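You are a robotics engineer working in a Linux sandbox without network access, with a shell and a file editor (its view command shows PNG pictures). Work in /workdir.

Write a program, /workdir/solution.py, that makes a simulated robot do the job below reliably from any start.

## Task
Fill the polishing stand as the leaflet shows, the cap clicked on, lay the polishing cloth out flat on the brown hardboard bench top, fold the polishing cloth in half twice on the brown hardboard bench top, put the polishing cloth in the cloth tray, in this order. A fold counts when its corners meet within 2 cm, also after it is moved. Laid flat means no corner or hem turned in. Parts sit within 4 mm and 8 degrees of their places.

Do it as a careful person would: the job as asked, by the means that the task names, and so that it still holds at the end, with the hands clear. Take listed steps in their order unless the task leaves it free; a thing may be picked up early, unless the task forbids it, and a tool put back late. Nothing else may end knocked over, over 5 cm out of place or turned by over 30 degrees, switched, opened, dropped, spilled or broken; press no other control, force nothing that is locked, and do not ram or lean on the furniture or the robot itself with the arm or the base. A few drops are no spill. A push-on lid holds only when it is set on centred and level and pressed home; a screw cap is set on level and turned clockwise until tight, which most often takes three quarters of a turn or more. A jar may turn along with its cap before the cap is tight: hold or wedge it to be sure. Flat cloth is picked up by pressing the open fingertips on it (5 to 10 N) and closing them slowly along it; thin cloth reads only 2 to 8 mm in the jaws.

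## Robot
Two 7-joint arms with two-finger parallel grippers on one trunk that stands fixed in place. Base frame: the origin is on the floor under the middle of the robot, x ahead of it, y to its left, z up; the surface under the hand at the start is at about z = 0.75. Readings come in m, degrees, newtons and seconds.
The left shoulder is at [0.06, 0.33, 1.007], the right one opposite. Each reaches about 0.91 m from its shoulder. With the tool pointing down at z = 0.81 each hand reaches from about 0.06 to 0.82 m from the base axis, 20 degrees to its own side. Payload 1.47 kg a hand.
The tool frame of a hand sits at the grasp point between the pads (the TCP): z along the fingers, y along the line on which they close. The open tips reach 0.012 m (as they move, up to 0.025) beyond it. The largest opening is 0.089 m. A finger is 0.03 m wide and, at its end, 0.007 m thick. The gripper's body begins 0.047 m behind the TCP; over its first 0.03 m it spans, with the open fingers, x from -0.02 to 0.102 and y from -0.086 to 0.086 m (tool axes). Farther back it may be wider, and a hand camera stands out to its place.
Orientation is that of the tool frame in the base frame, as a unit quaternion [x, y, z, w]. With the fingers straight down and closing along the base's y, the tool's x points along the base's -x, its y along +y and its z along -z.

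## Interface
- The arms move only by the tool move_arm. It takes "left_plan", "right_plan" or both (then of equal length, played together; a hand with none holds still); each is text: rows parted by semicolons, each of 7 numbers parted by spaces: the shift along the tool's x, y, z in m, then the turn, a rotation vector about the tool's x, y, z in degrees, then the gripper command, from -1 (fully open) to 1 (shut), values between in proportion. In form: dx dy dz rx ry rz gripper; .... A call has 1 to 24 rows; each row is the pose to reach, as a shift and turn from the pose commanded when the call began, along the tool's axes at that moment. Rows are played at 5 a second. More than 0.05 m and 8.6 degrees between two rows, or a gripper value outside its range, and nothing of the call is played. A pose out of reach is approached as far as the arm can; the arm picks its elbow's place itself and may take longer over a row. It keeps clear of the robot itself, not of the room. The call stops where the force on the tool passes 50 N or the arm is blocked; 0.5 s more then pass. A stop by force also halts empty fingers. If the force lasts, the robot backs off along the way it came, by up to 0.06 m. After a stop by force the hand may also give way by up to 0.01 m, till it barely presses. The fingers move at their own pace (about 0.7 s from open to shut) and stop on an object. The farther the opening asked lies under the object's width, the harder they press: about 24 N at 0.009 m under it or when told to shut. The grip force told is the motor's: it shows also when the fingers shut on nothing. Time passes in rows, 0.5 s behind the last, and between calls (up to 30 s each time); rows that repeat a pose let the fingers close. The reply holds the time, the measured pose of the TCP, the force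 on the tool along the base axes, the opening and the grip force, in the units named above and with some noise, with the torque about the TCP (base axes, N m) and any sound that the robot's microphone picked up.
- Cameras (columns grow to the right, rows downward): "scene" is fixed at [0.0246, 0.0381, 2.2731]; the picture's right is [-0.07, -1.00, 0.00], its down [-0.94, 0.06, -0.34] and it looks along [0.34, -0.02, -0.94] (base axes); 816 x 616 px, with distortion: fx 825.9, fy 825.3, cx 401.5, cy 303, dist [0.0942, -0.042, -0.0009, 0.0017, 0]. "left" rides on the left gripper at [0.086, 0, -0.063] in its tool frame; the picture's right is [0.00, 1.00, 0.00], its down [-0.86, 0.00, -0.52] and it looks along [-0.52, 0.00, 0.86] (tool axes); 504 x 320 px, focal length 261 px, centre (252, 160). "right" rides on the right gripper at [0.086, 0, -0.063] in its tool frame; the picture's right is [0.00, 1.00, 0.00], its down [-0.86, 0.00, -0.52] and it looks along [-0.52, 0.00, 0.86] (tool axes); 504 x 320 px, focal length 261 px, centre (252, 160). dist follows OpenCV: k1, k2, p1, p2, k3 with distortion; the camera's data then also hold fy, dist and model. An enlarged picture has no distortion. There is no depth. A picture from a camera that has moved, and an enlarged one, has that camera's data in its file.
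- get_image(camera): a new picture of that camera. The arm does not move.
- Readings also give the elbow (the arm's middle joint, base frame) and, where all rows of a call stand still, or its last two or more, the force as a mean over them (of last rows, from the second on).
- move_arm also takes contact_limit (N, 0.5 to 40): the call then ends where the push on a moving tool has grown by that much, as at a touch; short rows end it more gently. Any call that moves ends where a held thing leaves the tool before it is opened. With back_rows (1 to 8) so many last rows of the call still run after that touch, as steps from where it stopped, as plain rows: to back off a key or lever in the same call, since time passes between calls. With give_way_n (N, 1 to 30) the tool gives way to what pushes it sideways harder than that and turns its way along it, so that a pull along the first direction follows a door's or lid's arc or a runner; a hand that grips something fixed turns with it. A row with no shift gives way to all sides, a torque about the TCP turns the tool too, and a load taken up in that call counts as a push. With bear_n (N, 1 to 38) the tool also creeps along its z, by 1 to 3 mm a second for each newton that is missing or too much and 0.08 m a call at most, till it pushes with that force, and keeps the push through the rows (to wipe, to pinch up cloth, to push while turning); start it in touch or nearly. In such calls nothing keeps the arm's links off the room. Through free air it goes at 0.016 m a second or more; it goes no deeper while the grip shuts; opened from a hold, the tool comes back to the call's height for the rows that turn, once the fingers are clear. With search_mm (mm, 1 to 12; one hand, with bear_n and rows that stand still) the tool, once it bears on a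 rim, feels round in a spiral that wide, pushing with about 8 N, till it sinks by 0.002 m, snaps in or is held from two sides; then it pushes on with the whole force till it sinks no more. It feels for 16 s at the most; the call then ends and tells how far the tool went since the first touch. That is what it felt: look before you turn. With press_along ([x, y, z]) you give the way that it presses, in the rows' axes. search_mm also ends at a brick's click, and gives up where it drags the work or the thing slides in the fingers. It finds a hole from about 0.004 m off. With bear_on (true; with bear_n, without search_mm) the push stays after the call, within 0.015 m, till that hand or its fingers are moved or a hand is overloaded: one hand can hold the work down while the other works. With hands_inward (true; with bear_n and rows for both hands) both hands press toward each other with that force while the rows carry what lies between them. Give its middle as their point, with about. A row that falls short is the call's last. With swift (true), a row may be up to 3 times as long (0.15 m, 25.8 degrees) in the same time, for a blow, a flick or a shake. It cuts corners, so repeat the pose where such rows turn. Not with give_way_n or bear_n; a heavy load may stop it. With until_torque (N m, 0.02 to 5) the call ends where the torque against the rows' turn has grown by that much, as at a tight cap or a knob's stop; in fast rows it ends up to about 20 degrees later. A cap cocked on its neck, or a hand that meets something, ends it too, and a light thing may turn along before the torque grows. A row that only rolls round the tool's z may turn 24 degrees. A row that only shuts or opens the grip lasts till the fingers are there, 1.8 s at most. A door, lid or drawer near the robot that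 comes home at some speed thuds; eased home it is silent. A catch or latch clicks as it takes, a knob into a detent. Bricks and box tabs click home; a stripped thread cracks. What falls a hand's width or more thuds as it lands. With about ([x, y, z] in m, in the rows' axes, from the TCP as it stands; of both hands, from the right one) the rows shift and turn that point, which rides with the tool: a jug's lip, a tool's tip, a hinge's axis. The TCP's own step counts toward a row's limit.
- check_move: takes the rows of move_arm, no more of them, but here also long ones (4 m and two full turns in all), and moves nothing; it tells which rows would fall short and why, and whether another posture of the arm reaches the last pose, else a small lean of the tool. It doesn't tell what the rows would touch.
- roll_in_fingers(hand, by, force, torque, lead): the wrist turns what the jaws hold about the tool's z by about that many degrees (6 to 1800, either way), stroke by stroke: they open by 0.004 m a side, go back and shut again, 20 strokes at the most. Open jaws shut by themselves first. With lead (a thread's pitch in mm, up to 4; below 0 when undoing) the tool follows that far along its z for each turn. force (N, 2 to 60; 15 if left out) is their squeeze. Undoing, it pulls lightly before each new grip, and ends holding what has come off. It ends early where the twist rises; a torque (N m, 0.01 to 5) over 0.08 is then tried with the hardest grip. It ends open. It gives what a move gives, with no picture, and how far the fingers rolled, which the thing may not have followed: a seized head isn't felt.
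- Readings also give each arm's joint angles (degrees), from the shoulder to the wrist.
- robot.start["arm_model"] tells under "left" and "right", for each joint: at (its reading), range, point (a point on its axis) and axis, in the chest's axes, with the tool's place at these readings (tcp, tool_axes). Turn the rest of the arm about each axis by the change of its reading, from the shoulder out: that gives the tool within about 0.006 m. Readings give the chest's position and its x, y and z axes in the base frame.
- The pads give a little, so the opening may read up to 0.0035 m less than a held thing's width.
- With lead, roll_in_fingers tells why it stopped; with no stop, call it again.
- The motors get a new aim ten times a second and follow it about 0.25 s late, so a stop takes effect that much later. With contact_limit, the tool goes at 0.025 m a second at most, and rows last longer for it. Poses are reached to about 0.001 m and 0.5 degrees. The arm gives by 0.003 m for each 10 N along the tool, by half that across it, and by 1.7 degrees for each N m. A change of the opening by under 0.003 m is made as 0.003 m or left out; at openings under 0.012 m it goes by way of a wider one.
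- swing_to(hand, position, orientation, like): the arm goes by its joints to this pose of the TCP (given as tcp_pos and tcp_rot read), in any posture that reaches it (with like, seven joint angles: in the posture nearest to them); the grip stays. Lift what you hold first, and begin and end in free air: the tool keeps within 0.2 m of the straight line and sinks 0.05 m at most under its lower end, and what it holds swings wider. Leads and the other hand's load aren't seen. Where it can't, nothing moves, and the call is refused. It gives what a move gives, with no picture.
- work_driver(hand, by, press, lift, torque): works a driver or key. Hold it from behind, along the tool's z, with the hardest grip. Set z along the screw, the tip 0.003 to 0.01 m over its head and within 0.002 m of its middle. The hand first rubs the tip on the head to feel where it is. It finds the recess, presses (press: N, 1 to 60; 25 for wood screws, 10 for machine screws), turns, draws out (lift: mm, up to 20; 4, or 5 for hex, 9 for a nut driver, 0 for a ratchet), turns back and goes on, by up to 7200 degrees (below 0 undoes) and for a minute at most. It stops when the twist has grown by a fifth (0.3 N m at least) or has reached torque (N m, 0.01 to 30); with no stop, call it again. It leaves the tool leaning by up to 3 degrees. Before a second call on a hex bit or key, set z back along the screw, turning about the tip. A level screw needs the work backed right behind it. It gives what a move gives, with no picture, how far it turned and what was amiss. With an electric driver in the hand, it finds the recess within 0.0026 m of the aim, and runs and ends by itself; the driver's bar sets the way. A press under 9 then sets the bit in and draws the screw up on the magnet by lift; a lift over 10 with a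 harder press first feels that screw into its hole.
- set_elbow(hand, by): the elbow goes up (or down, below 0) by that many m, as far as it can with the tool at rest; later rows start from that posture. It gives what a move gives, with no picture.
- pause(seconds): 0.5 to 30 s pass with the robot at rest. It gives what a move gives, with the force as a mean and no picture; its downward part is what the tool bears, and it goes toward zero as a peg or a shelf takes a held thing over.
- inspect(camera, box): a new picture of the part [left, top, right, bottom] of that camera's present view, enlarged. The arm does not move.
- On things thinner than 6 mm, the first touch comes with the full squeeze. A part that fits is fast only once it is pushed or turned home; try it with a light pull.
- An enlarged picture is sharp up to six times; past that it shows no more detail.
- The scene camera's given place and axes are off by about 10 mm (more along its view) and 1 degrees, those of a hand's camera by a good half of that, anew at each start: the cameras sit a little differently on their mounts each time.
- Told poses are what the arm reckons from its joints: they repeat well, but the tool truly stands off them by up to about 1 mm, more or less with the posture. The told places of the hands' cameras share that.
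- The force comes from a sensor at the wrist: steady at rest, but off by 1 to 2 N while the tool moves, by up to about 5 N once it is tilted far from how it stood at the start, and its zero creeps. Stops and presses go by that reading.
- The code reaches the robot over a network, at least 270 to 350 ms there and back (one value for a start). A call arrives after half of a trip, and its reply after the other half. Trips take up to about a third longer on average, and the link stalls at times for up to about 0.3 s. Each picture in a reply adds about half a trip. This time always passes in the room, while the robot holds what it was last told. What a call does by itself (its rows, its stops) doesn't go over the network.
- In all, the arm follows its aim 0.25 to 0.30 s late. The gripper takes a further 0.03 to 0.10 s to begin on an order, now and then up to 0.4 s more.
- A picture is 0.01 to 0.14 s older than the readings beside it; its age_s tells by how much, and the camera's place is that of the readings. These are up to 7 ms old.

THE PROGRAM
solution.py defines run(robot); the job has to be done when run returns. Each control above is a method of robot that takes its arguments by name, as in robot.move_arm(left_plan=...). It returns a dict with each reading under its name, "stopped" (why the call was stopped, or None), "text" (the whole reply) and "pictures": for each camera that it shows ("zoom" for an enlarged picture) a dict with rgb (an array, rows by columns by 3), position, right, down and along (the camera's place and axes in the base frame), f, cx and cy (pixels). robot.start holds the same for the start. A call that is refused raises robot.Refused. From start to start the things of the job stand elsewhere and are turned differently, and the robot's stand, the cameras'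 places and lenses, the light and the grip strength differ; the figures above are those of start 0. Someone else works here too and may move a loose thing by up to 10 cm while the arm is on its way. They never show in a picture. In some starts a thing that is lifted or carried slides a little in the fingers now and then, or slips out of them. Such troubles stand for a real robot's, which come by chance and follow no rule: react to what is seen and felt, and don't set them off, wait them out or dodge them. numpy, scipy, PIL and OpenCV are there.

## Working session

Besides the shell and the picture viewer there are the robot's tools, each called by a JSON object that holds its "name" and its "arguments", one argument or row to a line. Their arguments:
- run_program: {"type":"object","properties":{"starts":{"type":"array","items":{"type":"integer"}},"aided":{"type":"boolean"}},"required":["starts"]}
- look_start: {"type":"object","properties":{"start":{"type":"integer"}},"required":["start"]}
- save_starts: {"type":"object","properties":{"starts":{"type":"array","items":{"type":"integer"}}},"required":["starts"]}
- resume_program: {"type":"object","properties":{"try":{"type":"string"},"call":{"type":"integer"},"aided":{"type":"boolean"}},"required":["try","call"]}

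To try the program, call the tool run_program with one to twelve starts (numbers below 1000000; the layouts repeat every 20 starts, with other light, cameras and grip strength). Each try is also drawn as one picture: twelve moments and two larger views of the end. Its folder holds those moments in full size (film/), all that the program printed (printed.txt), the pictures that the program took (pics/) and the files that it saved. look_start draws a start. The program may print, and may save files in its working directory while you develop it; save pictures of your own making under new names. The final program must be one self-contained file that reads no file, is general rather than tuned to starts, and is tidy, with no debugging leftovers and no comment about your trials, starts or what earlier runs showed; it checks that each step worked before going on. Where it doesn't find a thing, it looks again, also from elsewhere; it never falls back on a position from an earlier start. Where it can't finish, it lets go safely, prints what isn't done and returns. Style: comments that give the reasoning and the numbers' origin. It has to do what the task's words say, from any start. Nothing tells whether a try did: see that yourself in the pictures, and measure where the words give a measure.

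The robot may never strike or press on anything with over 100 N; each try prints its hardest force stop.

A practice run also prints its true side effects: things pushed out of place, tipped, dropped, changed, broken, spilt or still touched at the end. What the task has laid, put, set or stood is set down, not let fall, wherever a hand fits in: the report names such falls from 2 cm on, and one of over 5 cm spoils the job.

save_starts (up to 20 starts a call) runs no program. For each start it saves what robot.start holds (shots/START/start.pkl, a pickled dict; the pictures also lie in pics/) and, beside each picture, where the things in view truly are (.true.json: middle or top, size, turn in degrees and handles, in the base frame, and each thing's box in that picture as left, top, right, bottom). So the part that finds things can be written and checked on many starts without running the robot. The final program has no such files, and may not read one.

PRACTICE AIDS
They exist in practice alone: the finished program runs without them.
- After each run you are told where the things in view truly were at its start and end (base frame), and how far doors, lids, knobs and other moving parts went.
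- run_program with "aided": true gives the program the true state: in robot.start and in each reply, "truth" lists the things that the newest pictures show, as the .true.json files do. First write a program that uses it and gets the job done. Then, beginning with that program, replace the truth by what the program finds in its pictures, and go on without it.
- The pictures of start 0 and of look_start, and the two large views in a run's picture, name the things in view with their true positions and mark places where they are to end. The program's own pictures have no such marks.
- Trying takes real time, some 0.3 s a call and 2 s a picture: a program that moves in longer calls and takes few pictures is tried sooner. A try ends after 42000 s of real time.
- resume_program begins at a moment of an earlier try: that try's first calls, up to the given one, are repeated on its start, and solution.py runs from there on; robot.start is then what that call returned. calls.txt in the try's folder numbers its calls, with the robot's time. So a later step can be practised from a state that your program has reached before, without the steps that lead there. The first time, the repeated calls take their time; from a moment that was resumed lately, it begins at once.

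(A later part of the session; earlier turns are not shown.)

View /tmp/m.png

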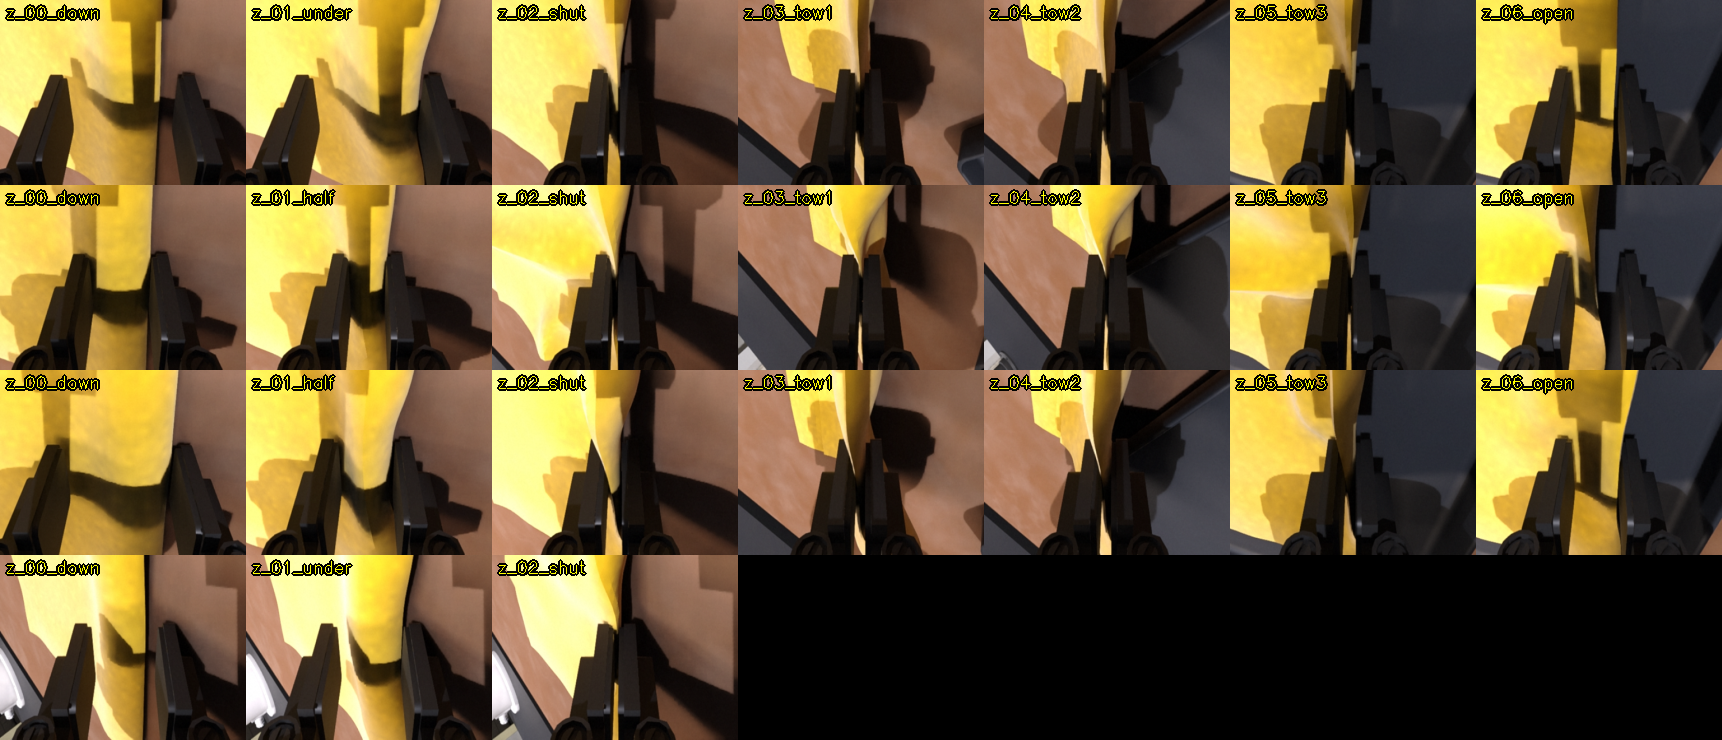

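```bash
cd /workdir && ls && wc -l src/* && cat src/76_stow.py && cat exp/k3.py
```

```text
dev
exp
pics
runs
shots
solution.py
src
start0
v
   441 src/10_motion.py
   302 src/20_camera.py
   279 src/30_shapes.py
    63 src/35_bench.py
   248 src/40_kit.py
   459 src/42_fill.py
   146 src/50_outline.py
   221 src/60_hands.py
   169 src/70_cloth.py
   214 src/72_flatten.py
    88 src/74_fold.py
    87 src/76_stow.py
    61 src/90_run.py
  2778 total
# ----------------------------------------------------------------------------
# Putting the cloth in the tray
# ----------------------------------------------------------------------------

SCOOP_LEAN = 25         # degrees: one finger goes under the crease, the other comes down on top
SCOOP_OPENING = 0.05
ALL_LAYERS = 0.0045     # four layers read 6 mm and more


class Stower:
    """Takes the folded cloth by its last crease, which holds all layers, and tows it over the tray's wall."""

    def __init__(self, place):
        self.place, self.hands, self.rig, self.z = place, place.hands, place.rig, place.z
        self.arm = place.right

    def pose(self, xy, yaw, height, lean, spin, opening):
        """The tool's pose with the inner edge of its lower fingertip at a place, and the wrist toward `yaw`."""
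        R = turn(at(direction(yaw + 90), 0), lean) @ tool(yaw + spin)
        lower = R[:, 1] * np.sign(R[:2, 1] @ direction(yaw))
        tip = at(xy, self.z + height + 0.007 * math.sin(math.radians(lean)))
        return tip - lower * opening / 2 - tip_reach(opening) * R[:, 2], R

    def trail(self, start, yaw):
        """Places, headings, heights and leans for fingertips that tow the cloth into the tray, as a car tows a trailer."""
        tray = self.place.tray.T
        centre = tray[:2, 3]
        axis = max((direction(heading(tray[:, 0]) + 90 * k) for k in range(4)), key=lambda axis: axis @ (centre - start))
        goal = centre + 0.062 * axis
        gate = centre - min(0.16, 0.7 * (centre - start) @ axis) * axis
        share = np.linspace(0, 1, 200)[:, None]
        handles = [start, start + 0.05 * direction(yaw), gate, gate, goal]
        path = sum(math.comb(4, k) * share ** k * (1 - share) ** (4 - k) * handle for k, handle in enumerate(handles))
        axle, way, gone = start - 0.11 * direction(yaw), [], 0.0
        for before, xy in zip(path, path[1:]):
            axle, gone = xy + 0.11 * unit(axle - xy), gone + np.linalg.norm(xy - before)
            left = np.linalg.norm(goal - xy)
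            # The hand straightens up at the end, or its links would come down on the far wall.
            way.append((xy, heading(xy - axle), min(0.075, 0.004 + 1.2 * gone, TRAY_FLOOR + 0.006 + 0.6 * left),
                        min(SCOOP_LEAN, 10 + 200 * left)))
        return way[3::8] + way[-1:]

    def put_away(self, outline, crease):
        """Put the cloth, whose last crease faces about `crease`, in the tray; False if it does not lie folded in there."""
        place = self.place
        for _ in range(4):
            place.look_at_tray()
            outline, crease = place.align(outline, crease, unit(place.tray.T[:2, 3] - place.site), place.site)
            if not outline.is_folded(2):
                break
            if self.stow(outline, crease):
                outline = place.look_at_tray()
                return outline.is_folded(2) and place.beyond_tray(outline.points).max() < 0.006
            outline = place.look()
        return False

    def stow(self, outline, crease):
        """One attempt, at the side that faces about `crease`; False if it has left the cloth where it was."""
        rig, arm, hands = self.rig, self.arm, self.hands
        middle, out, _, _ = outline.axes(crease)
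        edge = middle + out * outline.extent(middle, out, 2 * FINGER_HALF, 100)
        before, under = edge + 0.008 * out, edge - 0.012 * out
        way = self.trail(under, heading(out))
        spin = min((90, -90), key=lambda spin: max(abs(wrap(yaw + spin - arm.azimuth(xy))) for xy, yaw, *_ in way))

        def pose(xy, height, opening=SCOOP_OPENING):
            return *self.pose(xy, heading(out), height, SCOOP_LEAN, spin, opening), opening

        rig.park(self.place.left)
        rig.travel({arm: pose(before, 0.06)}, self.z + CROSSING, ROW_STEP)
        if not self.place.in_place(outline, {arm: edge}):
            hands.withdraw([arm])
            return False
        rig.go(arm, *pose(before, 0.008), step=0.01)
        rig.go(arm, *pose(before, -0.004), step=0.002, contact_limit=2)
        height = arm.p[2] - pose(before, 0)[0][2] + 0.0006
        rig.follow({arm: [pose(before, height), pose(under, height)]}, 0.008, onward=True)
        rig.follow({arm: [pose(under, height, opening) for opening in np.linspace(SCOOP_OPENING, 0.01, 7)[1:]]
                    + [(*pose(under, height, 0.008)[:2], 0.0)] * 2}, onward=True)
        log("  scoop h %.1f w %.1f" % (1000 * height, 1000 * arm.width))  #D
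        held = arm.width > ALL_LAYERS
        if held:
            stop = rig.follow({arm: [(*self.pose(*point, spin, 0.006), 0.0) for point in way]}, 0.012, onward=True)
            log("  trailed", stop, arm.width)  #D
        hands.shift({arm: [(at(0.008 * direction(heading(-arm.R[:, 2])), 0), 0.022)] * 2}, 0.005)
        hands.withdraw([arm])
        return held
def pop_variant():
    L=open('/workdir/dev/queue.txt').read().strip().split('\n'); open('/workdir/dev/queue.txt','w').write('\n'.join(L[1:])+'\n'); log('VARIANT',L[0]); return eval('dict(%s)'%L[0])
def side_zoom(rig,point,tag,size=0.06):
    zoom(rig,rig.right,point,tag,size)
def spread_of(rig,tag):
    r=rig.robot.inspect(camera='scene',box=[300,150,620,400]); t=truth(r,'polishing cloth')
    if t:
        C=np.array(t[0]['own_corners']); log('   G',tag,np.round(1000*np.sort(spatial.distance.pdist(C))),((C-[0,0,0.75])*1000).round().astype(int).tolist(),'w %.1f'%(1000*rig.right.width))
def stow(st,o,crease,g):
    rig,arm,hands,c=st.rig,st.arm,st.hands,st.place; z=c.z
    middle,out,_,_=o.axes(crease); edge=middle+out*o.extent(middle,out,0.03,100); yaw=heading(out)
    def show(tag):
        if g('spy',1): zoom(rig,arm,arm.tip+0.004*UP,tag,0.05)
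        spread_of(rig,tag)
    lean,opening=g('lean',25),g('opening',0.05); global SCOOP_LEAN; SCOOP_LEAN=lean
    spin=min((90,-90),key=lambda s:abs(wrap(yaw+s-arm.azimuth(edge))))
    def pose(xy,h,w=opening,l=lean): return *st.pose(xy,yaw,h,l,spin,w),w
    rig.park(c.left)
    if g('mode','scoop')=='scoop':
        before,under=edge+0.008*out,edge-g('deep',0.012)*out
        rig.travel({arm:pose(before,0.06)},z+CROSSING,ROW_STEP); rig.go(arm,*pose(before,0.008),step=0.01); rig.go(arm,*pose(before,-0.004),step=0.002,contact_limit=2)
        h=arm.p[2]-pose(before,0)[0][2]+0.0006; show('down')
        rig.follow({arm:[pose(before,h),pose(under,h)]},0.008,onward=True); show('under')
        rig.follow({arm:[pose(under,h,w) for w in np.linspace(opening,0.01,7)[1:]]+[(*pose(under,h,0.008)[:2],0.0)]*2},onward=True); show('shut')
        start=under
    else:
        # the inner finger pins all layers; the outer one comes from beyond the crease
        thick=g('thick',0.008); roll=math.degrees(math.asin(thick/(opening+0.007))); pin=edge-out*(opening-g('gap',0.004))
        def pinned(w,l,h):
            R=turn(at(direction(yaw+90),0),l)@tool(yaw+spin); inner=-R[:,1]*np.sign(R[:2,1]@out)
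            return at(pin,z+h)-inner*w/2-tip_reach(w)*R[:,2],R,w
        rig.travel({arm:pinned(opening,roll,0.06)},z+CROSSING,ROW_STEP); rig.go(arm,*pinned(opening,roll,thick+0.012),step=0.01)
        rig.stay([arm],8,onward=True,bear_n=g('press',7)); log('   F',arm.force,'h %.1f'%(1000*(lowest(finger_boxes(arm.width),arm.p,arm.R)-z))); show('down')
        h=thick+arm.p[2]-pinned(opening,roll,thick)[0][2]; ws=np.linspace(opening,0.008,9)[1:]
        rows=[pinned(w,min(lean,math.degrees(math.asin(min(1,thick/(w+0.007))))) if g('follow',1) else roll,h) for w in ws]
        rows+=[(*rows[-1][:2],0.0)]*2
        k=g('half',4); rig.follow({arm:rows[:k]},onward=True); show('half'); rig.follow({arm:rows[k:]},onward=True); log('   F',arm.force); show('shut')
        start=pin+0.008*out
    if g('only',0): return
    way=st.trail(start,yaw); rows=[(*st.pose(*p,spin,0.006),0.0) for p in way]; n=len(rows)
    for a,b,tag in((0,n//3,'tow1'),(n//3,2*n//3,'tow2'),(2*n//3,n,'tow3')):
        rig.follow({arm:rows[a:b]},0.012,onward=True); show(tag)
    hands.shift({arm:[(at(0.008*direction(heading(-arm.R[:,2])),0),0.022)]*2},0.005); show('open')
    hands.withdraw([arm]); spread_of(rig,'end')
def run(robot):
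    import traceback
    try:
        v=pop_variant(); g=v.get; globals().update(g('set',{}))
        c=resumed(robot,g('key','018_2')); rig=c.rig; st=Stower(c)
        o=c.look(); stow(st,o,unit(c.tray.T[:2,3]-c.site),g)
        if not g('only',0): Watch.tag='stow'; c.look_at_tray()
    except Exception: log(traceback.format_exc())
```

```bash
cd /workdir && cat src/74_fold.py && cat src/90_run.py
```

```text
# ----------------------------------------------------------------------------
# Folding the cloth
# ----------------------------------------------------------------------------

# Shares of the way and heights of the fingertips. They go up and down at 45 degrees, so that the cloth hangs
# straight from them: a lower way drags the other half along, and a higher one rolls the crease too far.
# The last bit draws the upper half taut.
CARRY = [(0.07, 0.028), (0.2, 0.056), (0.5, 0.113), (0.545, 0.113), (0.99, 0.01), (1.02, 0.01)]
PAIR_INSET = 0.016      # of two corners that lie on each other, one may be a few millimetres further in
PAST = {1: 0.0, 2: 0.0}


class Folder:
    """Folds by taking both corners of one side and laying them on the two opposite."""

    def __init__(self, place):
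        self.place, self.hands, self.rig = place, place.hands, place.rig

    def side(self, outline, out, layers):
        """For the side that faces `out`: the places for the left and the right hand on its hem, and the way in."""
        middle, out, _, _ = outline.axes(out)
        left, right = [max(outline.quad, key=lambda xy: (xy - middle) @ (out + hand * left_of(out) * np.sign(out[0])))
                       for hand in (1, -1)]
        along = unit(right - left)
        inward = left_of(along) * np.sign(left_of(along) @ -out)
        return np.array([outline.hem_near(left, along, inward, HEM_INSET if layers == 1 else PAIR_INSET),
                         outline.hem_near(right, -along, inward, HEM_INSET)]), inward

    def plan(self, outline, layers, senses):
        """The grip, the way into the cloth and the stances that carry the hem over; None if there is no room for that."""
        for sense in senses:
            (hems, inward), (goals, back) = self.side(outline, -sense * X, layers), self.side(outline, sense * X, layers)
            # Cloth does not shear: if it lies a little skew, each corner can only go to its mirror image.
            across = unit(unit((goals - hems).sum(axis=0)) + unit(inward - back))
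            ends = hems + np.outer(((goals + hems).mean(axis=0) - 2 * hems) @ across - RIDGE + PAST[layers], across)
            grips = sorted(self.hands.hem_grips(hems, [inward] * 2, layers, len(PITCHES)), key=lambda entry: entry[0])
            for _, grip in grips[:60]:
                held = grip.but(middle=grip.middle + inward * HEM_OPENING / 2)
                last = Stance.on(*ends, grip.yaws, grip.pitches)
                last = last.but(yaws=grip.yaws + last.angle - grip.angle)
                way = [held.toward(last, share).but(height=height) for share, height in CARRY]
                if self.hands.can_take(grip, HEM_OPENING) and self.hands.allows(way + [held.toward(last, 1.2)]):
                    log("  fold sense %d angle %.0f" % (sense, grip.angle), grip.yaws, grip.pitches, *grip.spots, "ends", *ends)  #D
                    return grip, inward, way
        log("  no way to fold")  #D
        return None

    def fold(self, outline, layers, grip, inward, way):
        """One attempt at a fold; False if the hem was not taken."""
        hands, spots = self.hands, self.place.poise(outline, grip, HEM_OPENING)
        # For the second fold the left hand has the two loose corners; the right one's layers are joined.
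        if not spots or hands.take(spots, dict.fromkeys(spots, inward), (0.0, -0.004, 0.004),
                                   (ONE_LAYER if layers == 1 else TWO_LAYERS, ONE_LAYER)):
            hands.withdraw(self.rig.arms, HEM_OPENING)
            return False
        stop = hands.glide(way, 0.02)
        log("   carried", stop, *[arm.width for arm in self.rig.arms])  #D
        hands.leave(inward, 2 * layers)
        return True

    def once(self, outline):
        """Fold the flat cloth; returns its outline and the way that its crease faces, or None if it has to be laid out anew."""
        for _ in range(4):
            plan = self.plan(outline, 1, (1, -1))
            if not plan:
                self.place.swivel(outline, -heading(outline.axes(X)[1]), self.place.site)
            folded = plan and self.fold(outline, 1, *plan)
            outline = self.place.look()
            if folded:
                return (outline, -plan[1]) if outline.is_folded(1) else None
            if not outline.is_flat():
                break
        return None

    def again(self, outline, crease):
        """Turn the once folded cloth so that its hems face left, and fold it again; returns like `once`."""
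        # The hands are then so close that their cameras face outward, and the left one must miss the leaflet.
        spot = np.maximum(self.place.site - [0.04, 0.03], [self.place.edge + 0.035 + SIDE / 2, -np.inf])
        for _ in range(4):
            outline, crease = self.place.align(outline, crease, -Y, spot)
            if not outline.is_folded(1):
                break
            plan = self.plan(outline, 2, (1, -1))
            folded = plan and self.fold(outline, 2, *plan)
            outline = self.place.look()
            if folded:
                return (outline, -plan[1]) if outline.is_folded(2) else None
        return None
# ----------------------------------------------------------------------------
# The job
# ----------------------------------------------------------------------------

STEPS = ["filling the stand", "laying the cloth flat", "folding it twice", "putting it in the tray"]


class Job:
    """The steps in their order; `done` counts those that have been seen to have worked."""

    def __init__(self, robot):
        self.rig, self.bench = Rig(robot), Bench()
        self.done = 0

    def fill_stand(self):
        """Returns the kit with all parts in the stand."""
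        rig = self.rig
        rig.swing(rig.right, at(rig.right.shoulder + [0.29, -0.02], 1.1), tool(0))
        kit = Kit(rig, self.bench)
        kit.begin()
        Filler(kit).fill()
        self.done = 1
        return kit

    def do_cloth(self, kit):
        """Lay out, fold and put away; a fold that is or comes undone is begun again from the flat cloth."""
        place = Workplace(self.rig, self.bench, kit.stand, kit.rigid())
        place.begin()
        spreader, folder, stower = Spreader(place), Folder(place), Stower(place)
        for _ in range(5):
            self.done = 1
            outline = spreader.flatten()
            self.done = 2
            folded = folder.once(outline)
            folded = folded and folder.again(*folded)
            if folded:
                self.done = 3
                if stower.put_away(*folded):
                    self.done = 4
                    return
        raise Trouble("the cloth does not stay folded")

    def clear_hands(self):
        """Set down whatever a hand still holds, and take both up out of the way."""
        rig = self.rig
        for arm in rig.arms:
            if arm.grip < 0.002 < arm.width:
                rig.go(arm, at(arm.p, self.bench.z), step=0.005, contact_limit=3)
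                rig.set_grip(arm, min(arm.width + 0.02, OPEN), 2)
            rig.go(arm, arm.drawn_in(at(arm.p, max(arm.p[2], self.bench.z + 0.2)), arm.R), step=0.02)
        for arm in rig.arms:
            rig.park(arm)


def run(robot):
    job = Job(robot)
    try:
        job.do_cloth(job.fill_stand())
    except (Trouble, robot.Refused) as trouble:
        print("Stopped because %s. Not done: %s." % (trouble, ", ".join(STEPS[job.done:])))
    job.clear_hands()
```

```bash
cd /workdir && cat src/50_outline.py src/60_hands.py
```

```text
# ----------------------------------------------------------------------------
# The cloth as the cameras see it
# ----------------------------------------------------------------------------

SIDE = 0.312            # of the square cloth's outline when it lies flat, m
THICKNESS = 0.002


class Corner:
    """A pointed place of the outline.

    `before` and `after` are the directions of the two edges away from it, going
    anticlockwise; `flaw` tells how unlike a true corner of the cloth it is, and
    `way` how far round the outline it lies.
    """

    def __init__(self, xy, before, after, flaw, way):
        self.xy, self.before, self.after, self.flaw, self.way = xy, before, after, flaw, way
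        self.inward = unit(before + after)


class Outline:
    """The cloth's footprint: what all views agree to be yellow at the bench's level."""

    def __init__(self, views, chart, z):
        self.chart, self.views = chart, views
        points = chart.points(z + THICKNESS)
        seen = sum(view.sample(view.clear, points) for view in views)
        other = sum(view.sample((1 - view.mask("yellow")) * view.clear, points) for view in views)
        yellow = ((seen > 0.9) & (other < 0.5 * np.maximum(1, seen - 1))).astype(np.uint8)
        yellow = cv2.morphologyEx(yellow, cv2.MORPH_CLOSE, np.ones((3, 3), np.uint8))
        contours, _ = cv2.findContours(yellow, cv2.RETR_EXTERNAL, cv2.CHAIN_APPROX_NONE)
        contour = max(contours, key=cv2.contourArea, default=np.zeros((1, 1, 2), np.int32))
        self.area = cv2.contourArea(contour) * chart.cell ** 2
        self.share = self.area / SIDE ** 2
        self.mask = cv2.drawContours(np.zeros_like(yellow), [contour], -1, 1, -1)
        self.points = chart.place(contour[:, 0])
        if cv2.contourArea(self.points.astype(np.float32), True) < 0:
            self.points = self.points[::-1]
        self.length = cv2.arcLength(contour, True) * chart.cell
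        self.middle = chart.low + np.array(ndimage.center_of_mass(self.mask)) * chart.cell
        self.whole = bool(np.all(seen[cv2.dilate(self.mask, np.ones((5, 5), np.uint8)) > 0] > 0.9))

    @cached_property
    def corners(self):
        """The places where two straight edges meet at about a right angle, anticlockwise."""
        way = np.r_[0, np.cumsum(np.linalg.norm(np.diff(self.points, axis=0), axis=1))]
        points = np.array([np.interp(np.arange(0, way[-1], 0.002), way, axis) for axis in self.points.T]).T
        found = []
        for k in range(len(points)):
            sides = [points[(k + sense * np.arange(3, 19)) % len(points)] for sense in (-1, 1)]
            lines = [np.linalg.svd(side - side.mean(axis=0))[2][0] for side in sides]
            before, after = [line * np.sign(line @ (side[-1] - side[0])) for line, side in zip(lines, sides)]
            angle, xy, flaw = wrap(heading(before) - heading(after)), points[k], 99.0
            if 20 < angle < 140:
                s = np.linalg.solve(np.c_[before, -after], sides[1].mean(axis=0) - sides[0].mean(axis=0))[0]
                point = sides[0].mean(axis=0) + s * before
                bent = sum(np.std((side - point) @ left_of(line)) for side, line in zip(sides, lines))
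                blunt = np.linalg.norm(point - xy)
                xy, flaw = point if blunt < 0.005 else xy, abs(angle - 88) / 25 + bent / 0.002 + blunt / 0.004
            found.append(Corner(xy, before, after, flaw, 0.002 * k))
        least = ndimage.minimum_filter1d([corner.flaw for corner in found], 21, mode="wrap")
        return [corner for corner, best in zip(found, least) if corner.flaw == best < 99]

    @cached_property
    def quad(self):
        """The four corners that span the largest area, anticlockwise."""
        hull = cv2.approxPolyDP(cv2.convexHull((1000 * self.points).astype(np.float32)), 1.5, True)[:, 0] / 1000
        fours = hull[list(itertools.combinations(range(len(hull)), 4))] if len(hull) > 3 else self.box[None]
        a, b = fours[:, 2] - fours[:, 0], fours[:, 3] - fours[:, 1]
        areas = a[:, 0] * b[:, 1] - a[:, 1] * b[:, 0]
        best = np.abs(areas).argmax()
        quad = fours[best][::1 if areas[best] > 0 else -1].astype(float)
        # The picture blunts a corner; where its edges meet is truer.
        return np.array([next((corner.xy for corner in self.corners if np.linalg.norm(corner.xy - xy) < 0.006), xy)
                         for xy in quad])

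    @property
    def sides(self):
        return np.linalg.norm(self.quad - np.roll(self.quad, -1, axis=0), axis=1)

    @property
    def diagonals(self):
        return np.linalg.norm(self.quad[:2] - self.quad[2:], axis=1)

    @property
    def waviness(self):
        """How far the outline strays from the straight lines between its four corners."""
        quad = (1000 * self.quad).astype(np.float32)
        return max(abs(cv2.pointPolygonTest(quad, (float(x), float(y)), True)) for x, y in 1000 * self.points[::3]) / 1000

    @cached_property
    def box(self):
        """The corners of the least rectangle round the outline."""
        return cv2.boxPoints(cv2.minAreaRect((1000 * self.points).astype(np.float32))).astype(float) / 1000

    def axes(self, near):
        """Middle of that rectangle, its axis nearest to a direction, and its size along and across that."""
        u, v = sorted((self.box[1] - self.box[0], self.box[2] - self.box[1]), key=lambda e: -abs(unit(e) @ near))
        return self.box.mean(axis=0), unit(u) * np.sign(u @ near), np.linalg.norm(u), np.linalg.norm(v)

    def depth(self, xy):
        """How far inside the outline a place lies; below zero outside."""
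        return cv2.pointPolygonTest((1000 * self.points).astype(np.float32), (1000.0 * xy[0], 1000.0 * xy[1]), True) / 1000

    def gap(self, apex):
        """How far the cloth stays from a corner of its box; 0 if it has a sharp corner there."""
        tip = max(self.points, key=lambda xy: xy @ (apex - self.box.mean(axis=0)))
        sharp = any(corner.flaw < 2.0 and np.linalg.norm(corner.xy - tip) < 0.007 for corner in self.corners)
        gap = -self.depth(apex)
        # The picture's blur and a slight curl blunt a corner by up to 8 mm.
        return 0.0 if sharp or gap < 0.008 else gap

    def is_flat(self, slack=0.012):
        """A corner turned in by as little as 15 mm bends the outline by 20; a pleat takes area and length.

        `slack` is how much a side may fall short. The weave may lie a little skew.
        """
        return (self.whole and self.share > 0.99 and self.waviness < 0.011
                and SIDE - slack < self.sides.min() and self.sides.max() < SIDE + 0.014
                and np.abs(self.diagonals - math.sqrt(2) * SIDE).max() < 0.02)

    def is_folded(self, times):
        """Whether the outline is the half or the quarter of the square that folds with meeting corners give."""
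        short, long = sorted(self.axes(X)[2:])
        return (self.whole and abs(self.share * 2 ** times - 1.03) < 0.09
                and short < 0.172 and long < (0.335 if times == 1 else 0.178))

    def extent(self, origin, toward, width, percentile=50):
        """How far the cloth reaches from a point on it, measured over some width."""
        ahead, aside = (self.points - origin) @ toward, (self.points - origin) @ left_of(toward)
        ahead = ahead[(ahead > 0) & (np.abs(aside) < width / 2)]
        return np.percentile(ahead, percentile) if len(ahead) else 0.0

    def hem_near(self, corner, along, inward, inset):
        """Where a finger that comes from outside meets the hem that runs `along` from a corner."""
        inside = corner + inset * along + 0.02 * inward
        return inside - inward * np.clip(self.extent(inside, -inward, 2 * FINGER_HALF, 90), 0.01, 0.03)

    def differs(self, view, xy, z):
        """The shares of the cloth and of the bare bench round a place that a new view shows otherwise."""
        offsets = np.stack(np.mgrid[-0.06:0.061:0.003, -0.06:0.061:0.003], -1)
        points = np.dstack([xy + offsets, np.full(offsets.shape[:2], z + THICKNESS)])
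        was, now = self.chart.lookup(self.mask, points[..., :2]) > 0.5, view.sample(view.mask("yellow"), points) > 0.5
        seen = view.sees(points)
        return (seen & was & ~now).sum() / max(seen.sum(), 1), (seen & ~was & now).sum() / max(seen.sum(), 1)
# ----------------------------------------------------------------------------
# Two hands on the cloth
# ----------------------------------------------------------------------------

PRESS = 7.0             # N on the open fingertips for a pinch: the middle of what the task advises
SLIDE = 3.0             # N on shut fingertips to slide the cloth: it clings to them far more than to the bench
ONE_LAYER = 0.0012      # a pinch of one layer reads 2 to 3 mm, an empty one 0
TWO_LAYERS = 0.0042     # and one of two layers 5 to 7 mm
CROSSING = 0.14         # fingertips over the bench on the way: above the capped bottle
POISED = 0.075          # and before they go down: above a heap of cloth

# A hem is pinched from its edge: the outer finger comes down on the bench just beyond it and pushes it
# against the inner one, which pins the cloth. All layers then stand up between them as one low ridge.
HEM_OPENING = 0.05
BEYOND_HEM = 0.003
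HEM_INSET = 0.01        # from the corner to the finger's middle; a corner that sticks out would be creased
RIDGE = 0.042           # the length of cloth that such a ridge takes up
PITCHES = (0, 3, -3, 7, -7, 12, -12, 18, -18)
# A hem that has been turned over is let go on the move: way, height over the cloth and opening. The
# trailing finger stays while the grip opens, then pushes the ridge over and strokes it flat.
LEAVE = [(0.015, 0.006, 0.03), (0.035, 0.004, None), (0.07, 0.0025, None)]


class Stance:
    """Both hands' places as figures that can be blended without the hands crossing.

    middle: between the fingertips; height: their lowest edge's over the bench;
    angle: the turn of the line from right to left, 0 when they are side by side;
    half: half their distance; yaws, pitches and rolls: of the left and the right tool, the yaws not wrapped.
    """

    def __init__(self, middle, height, angle, half, yaws, pitches=(0.0, 0.0), rolls=(0.0, 0.0)):
        self.middle, self.height, self.angle, self.half = np.array(middle, float), height, angle, half
        self.yaws, self.pitches, self.rolls = np.array([yaws, pitches, rolls], float)

    @classmethod
    def on(cls, left, right, *turns):
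        return cls((left + right) / 2, 0.0, wrap(heading(left - right) - 90), np.linalg.norm(left - right) / 2,
                   *turns or [(0.0, 0.0)])

    def but(self, **changes):
        return Stance(**{**vars(self), **changes})

    def toward(self, other, share):
        return Stance(**{name: value + share * (vars(other)[name] - value) for name, value in vars(self).items()})

    @property
    def spots(self):
        return [self.middle + side * self.half * direction(self.angle + 90) for side in (1, -1)]


def blended(stances, count=4):
    return [a.toward(b, (k + 1) / count) for a, b in zip(stances, stances[1:]) for k in range(count)]


class Hands:
    """The moves that all work on the cloth is made of."""

    def __init__(self, rig, bench, obstacles):
        self.rig, self.bench, self.z = rig, bench, bench.z
        self.arms = rig.arms
        self.obstacles = obstacles

    def poses(self, stance, opening=0.0):
        heights = self.z + stance.height + FINGER_HALF * np.abs(np.sin(np.radians(stance.pitches)))
        return {arm: arm.leaning(at(xy, z), tool(*turns), opening) for arm, xy, z, *turns in
                zip(self.arms, stance.spots, heights, stance.yaws, stance.pitches, stance.rolls)}

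    def room(self, p, R, opening):
        return clearance(hand_boxes(opening), p, R, self.obstacles)

    def pitches_for(self, arm, xy, yaw, opening):
        """The pitches with which a hand can press both fingertips on a spot, the least first.

        Only pitch keeps the two tips level, so no other lean will do for a pinch.
        """
        across = direction(yaw + 90) * (opening / 2 + 0.007)
        if abs(yaw - arm.azimuth(xy)) > 150 or self.bench.margin([xy + across, xy - across]) < 0.004:
            return
        for pitch in PITCHES:
            R = tool(yaw, pitch)
            p = at(xy, self.z) - tip_reach(opening) * R[:, 2]
            if min(self.room(p, R, opening), self.room(p + 0.03 * UP, R, opening)) > 0.006 and arm.bends(p, R):
                yield pitch

    def hem_grips(self, hems, inwards, layers, choices):
        """Stances that pinch at two places, with their costs; `inwards` point from each hem into the cloth.

        Each hand has its camera toward either end of the hem. Its outer finger
        is lower by the thickness of the layers that the inner one stands on.
        """
        angle, hands = Stance.on(*hems).angle, []
        for arm, hem, other, inward in zip(self.arms, hems, hems[::-1], inwards):
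            xy, grips = hem + inward * (HEM_OPENING / 2 - BEYOND_HEM), []
            for yaw in angle + wrap(heading(inward) - angle, 180) + np.array([90, -90]):
                # The camera stands out by 0.105 m and the other hand's wrist by 0.055 m.
                if 0.06 < direction(yaw) @ (other - hem) <= math.dist(hem, other) < 0.15:
                    continue
                roll = math.degrees(layers * THICKNESS / (HEM_OPENING + 0.007)) * np.sign(inward @ direction(yaw + 90))
                grips += [(abs(pitch) / 15 + abs(yaw - arm.azimuth(xy)) / 300, xy, yaw, pitch, roll)
                          for pitch in itertools.islice(self.pitches_for(arm, xy, yaw, HEM_OPENING), choices)]
            hands.append(grips)
        for left, right in itertools.product(*hands):
            costs, spots, *turns = zip(left, right)
            yield sum(costs), Stance.on(*spots, *turns)

    def allows(self, stances, opening=0.0):
        """Whether the hands can take these stances, clear of each other and of all that stands about."""
        if any(abs(yaw - arm.azimuth(xy)) > 152 for stance in stances
               for arm, xy, yaw in zip(self.arms, stance.spots, stance.yaws)):
            return False
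        for stance in stances:
            poses = self.poses(stance, opening)
            left, right = [arm.spheres(p, R, opening) for arm, (p, R) in poses.items()]
            if left is None or right is None or any(self.room(p, R, opening) < 0.004 for p, R in poses.values()):
                return False
            if (spatial.distance.cdist(left[:, :3], right[:, :3]) - left[:, 3:] - right[:, 3]).min() < 0.012:
                return False
        return True

    def approach(self, grip):
        """The way from side by side to just over a grip; the hands turn before they close in."""
        wide = grip.but(height=CROSSING, half=max(grip.half, 0.13))
        return blended([Stance(grip.middle, 0.25, 0.0, 0.15, (0, 0)), wide], 3) + [
            grip.but(height=CROSSING - 0.02), grip.but(height=POISED)]

    def can_take(self, grip, opening=0.0):
        return self.allows([grip] + self.approach(grip)[::-1], opening)

    def glide(self, stances, step=0.03, opening=None):
        ways = [self.poses(stance, opening or 0.0) for stance in stances]
        return self.rig.follow({arm: [(*poses[arm], opening) for poses in ways] for arm in self.arms}, step, onward=True)

    def shift(self, moves, step=0.015, **options):
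        """Move {arm: [(shift, opening), ...]} from where the hands are, without turning."""
        return self.rig.follow({arm: [(arm.p + shift, None, opening) for shift, opening in way]
                                for arm, way in moves.items()}, step, onward=True, **options)

    def land(self, spots, force):
        """Bring the fingertips down on {arm: xy} and let them bear; False if they meet something hard first."""
        moves = {}
        for arm, xy in spots.items():
            sink = lowest(finger_boxes(arm.width), arm.p, arm.R) - self.z - 0.012
            # The last 0.01 m go along the fingers.
            moves[arm] = [(at(xy - arm.tip[:2] + 0.01 * arm.R[:2, 2] / arm.R[2, 2], -sink), None)]
        stop = self.shift(moves, 0.01)
        if stop or any(np.linalg.norm(arm.force) > 12 for arm in spots):
            log("   no landing", stop, *[arm.force for arm in spots])  #D
            return False
        self.rig.stay(spots, 6, onward=True, bear_n=force)
        return True

    def slide(self, stances, step=0.014):
        """Move bearing fingertips through stances; where a hand leans, its lowest edge keeps its height."""
        fingers, ways = finger_boxes(0.0), [self.poses(stance) for stance in stances]
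        paths = {}
        for arm in self.arms:
            level = lowest(fingers, arm.p, arm.R)
            paths[arm] = [(at(p, level - lowest(fingers, at(p, 0), R)), R, None) for p, R in (way[arm] for way in ways)]
        return self.rig.follow(paths, step, onward=True, bear_n=SLIDE)

    def pinch(self, spots, inwards):
        """Press the open fingertips on {arm: xy} and close them slowly, the one toward `inwards` staying where it is."""
        if self.land(spots, PRESS):
            log("   landed", *["%s h %.1f F %.0f" % (a.name[0], 1000 * (a.tip[2] - self.z), a.force[2]) for a in spots])  #D
            self.rig.follow({arm: [(arm.p + at(inwards[arm], 0) * (arm.grip - opening) / 2, None, opening)
                                   for opening in [*np.linspace(arm.grip, 0, 8)[1:], 0, 0]] for arm in spots},
                            onward=True, bear_n=PRESS)
            log("   pinch", *["%s w %.1f" % (a.name[0], a.width * 1000) for a in spots])  #D

    def take(self, spots, inwards, shifts, least=(ONE_LAYER, ONE_LAYER)):
        """Pinch with both hands; one that holds too little tries again, shifted inward. Returns those that fail."""
        failed = self.arms
        for shift in shifts:
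            if shift:
                self.shift({arm: [(0.002 * UP, 0.02), (0.03 * UP, HEM_OPENING)] for arm in failed})
            self.pinch({arm: spots[arm] + shift * inwards[arm] for arm in failed}, inwards)
            failed = [arm for arm, width in zip(self.arms, least) if arm.grip > 0 or arm.width < width]
            if not failed:
                break
        return failed

    def hold(self):
        return all(arm.width > ONE_LAYER for arm in self.arms)

    def leave(self, toward, layers):
        """Let go of a hem that lies turned over, the top one of so many layers."""
        moves, opening = {}, LEAVE[0][2]
        for arm in self.arms:
            level = lowest(finger_boxes(opening), arm.p, arm.R) - self.z - layers * THICKNESS
            most = next((far for far in np.arange(LEAVE[-1][0], 0, -0.005)
                         if self.room(arm.p + at(far * toward, -level), arm.R, opening) > 0.004), 0.0)
            moves[arm] = [(at(min(far, most) * toward, height - level), opening) for far, height, opening in LEAVE]
        self.shift(moves, 0.01)
        self.withdraw(self.arms)

    def withdraw(self, arms, opening=None):
        """Open, if asked to, and draw the fingers out upward."""
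        if opening is not None and any(arm.grip < opening - 0.003 for arm in arms):
            self.shift({arm: [(0.003 * UP, (arm.grip + opening) / 2)] + [(0.004 * UP, opening)] * 2 for arm in arms})
        paths = {}
        for arm in arms:
            back = arm.p - 0.03 * arm.R[:, 2]
            paths[arm] = [(back, None, None), (arm.drawn_in(back + 0.05 * UP, arm.R), None, None)]
        self.rig.follow(paths, 0.02, onward=True)

    def stretch(self, most):
        """Draw the hands apart until the cloth between them is taut; returns half their distance."""
        left, right = self.arms
        apart = unit(at(left.p - right.p, 0))
        for _ in range(4):
            gap, pull = np.linalg.norm(left.tip - right.tip), (right.force - left.force) @ apart / 2
            # The wrists' force readings are good to about a newton.
            if gap > most - 0.002 or pull > 1.25:
                break
            self.shift({left: [(apart * (most - gap) / 2, None)], right: [(apart * (gap - most) / 2, None)]},
                       0.004, contact_limit=1.5)
        gap, pull = np.linalg.norm(left.tip - right.tip), (right.force - left.force) @ apart / 2
        log("   taut at %.0f pull %.1f w %.1f %.1f" % (1000 * gap, pull, 1000 * left.width, 1000 * right.width))  #D
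        # Each newton of pull has stretched cloth and arms by about a millimetre.
        return (gap - 0.001 * max(pull, 0)) / 2
```

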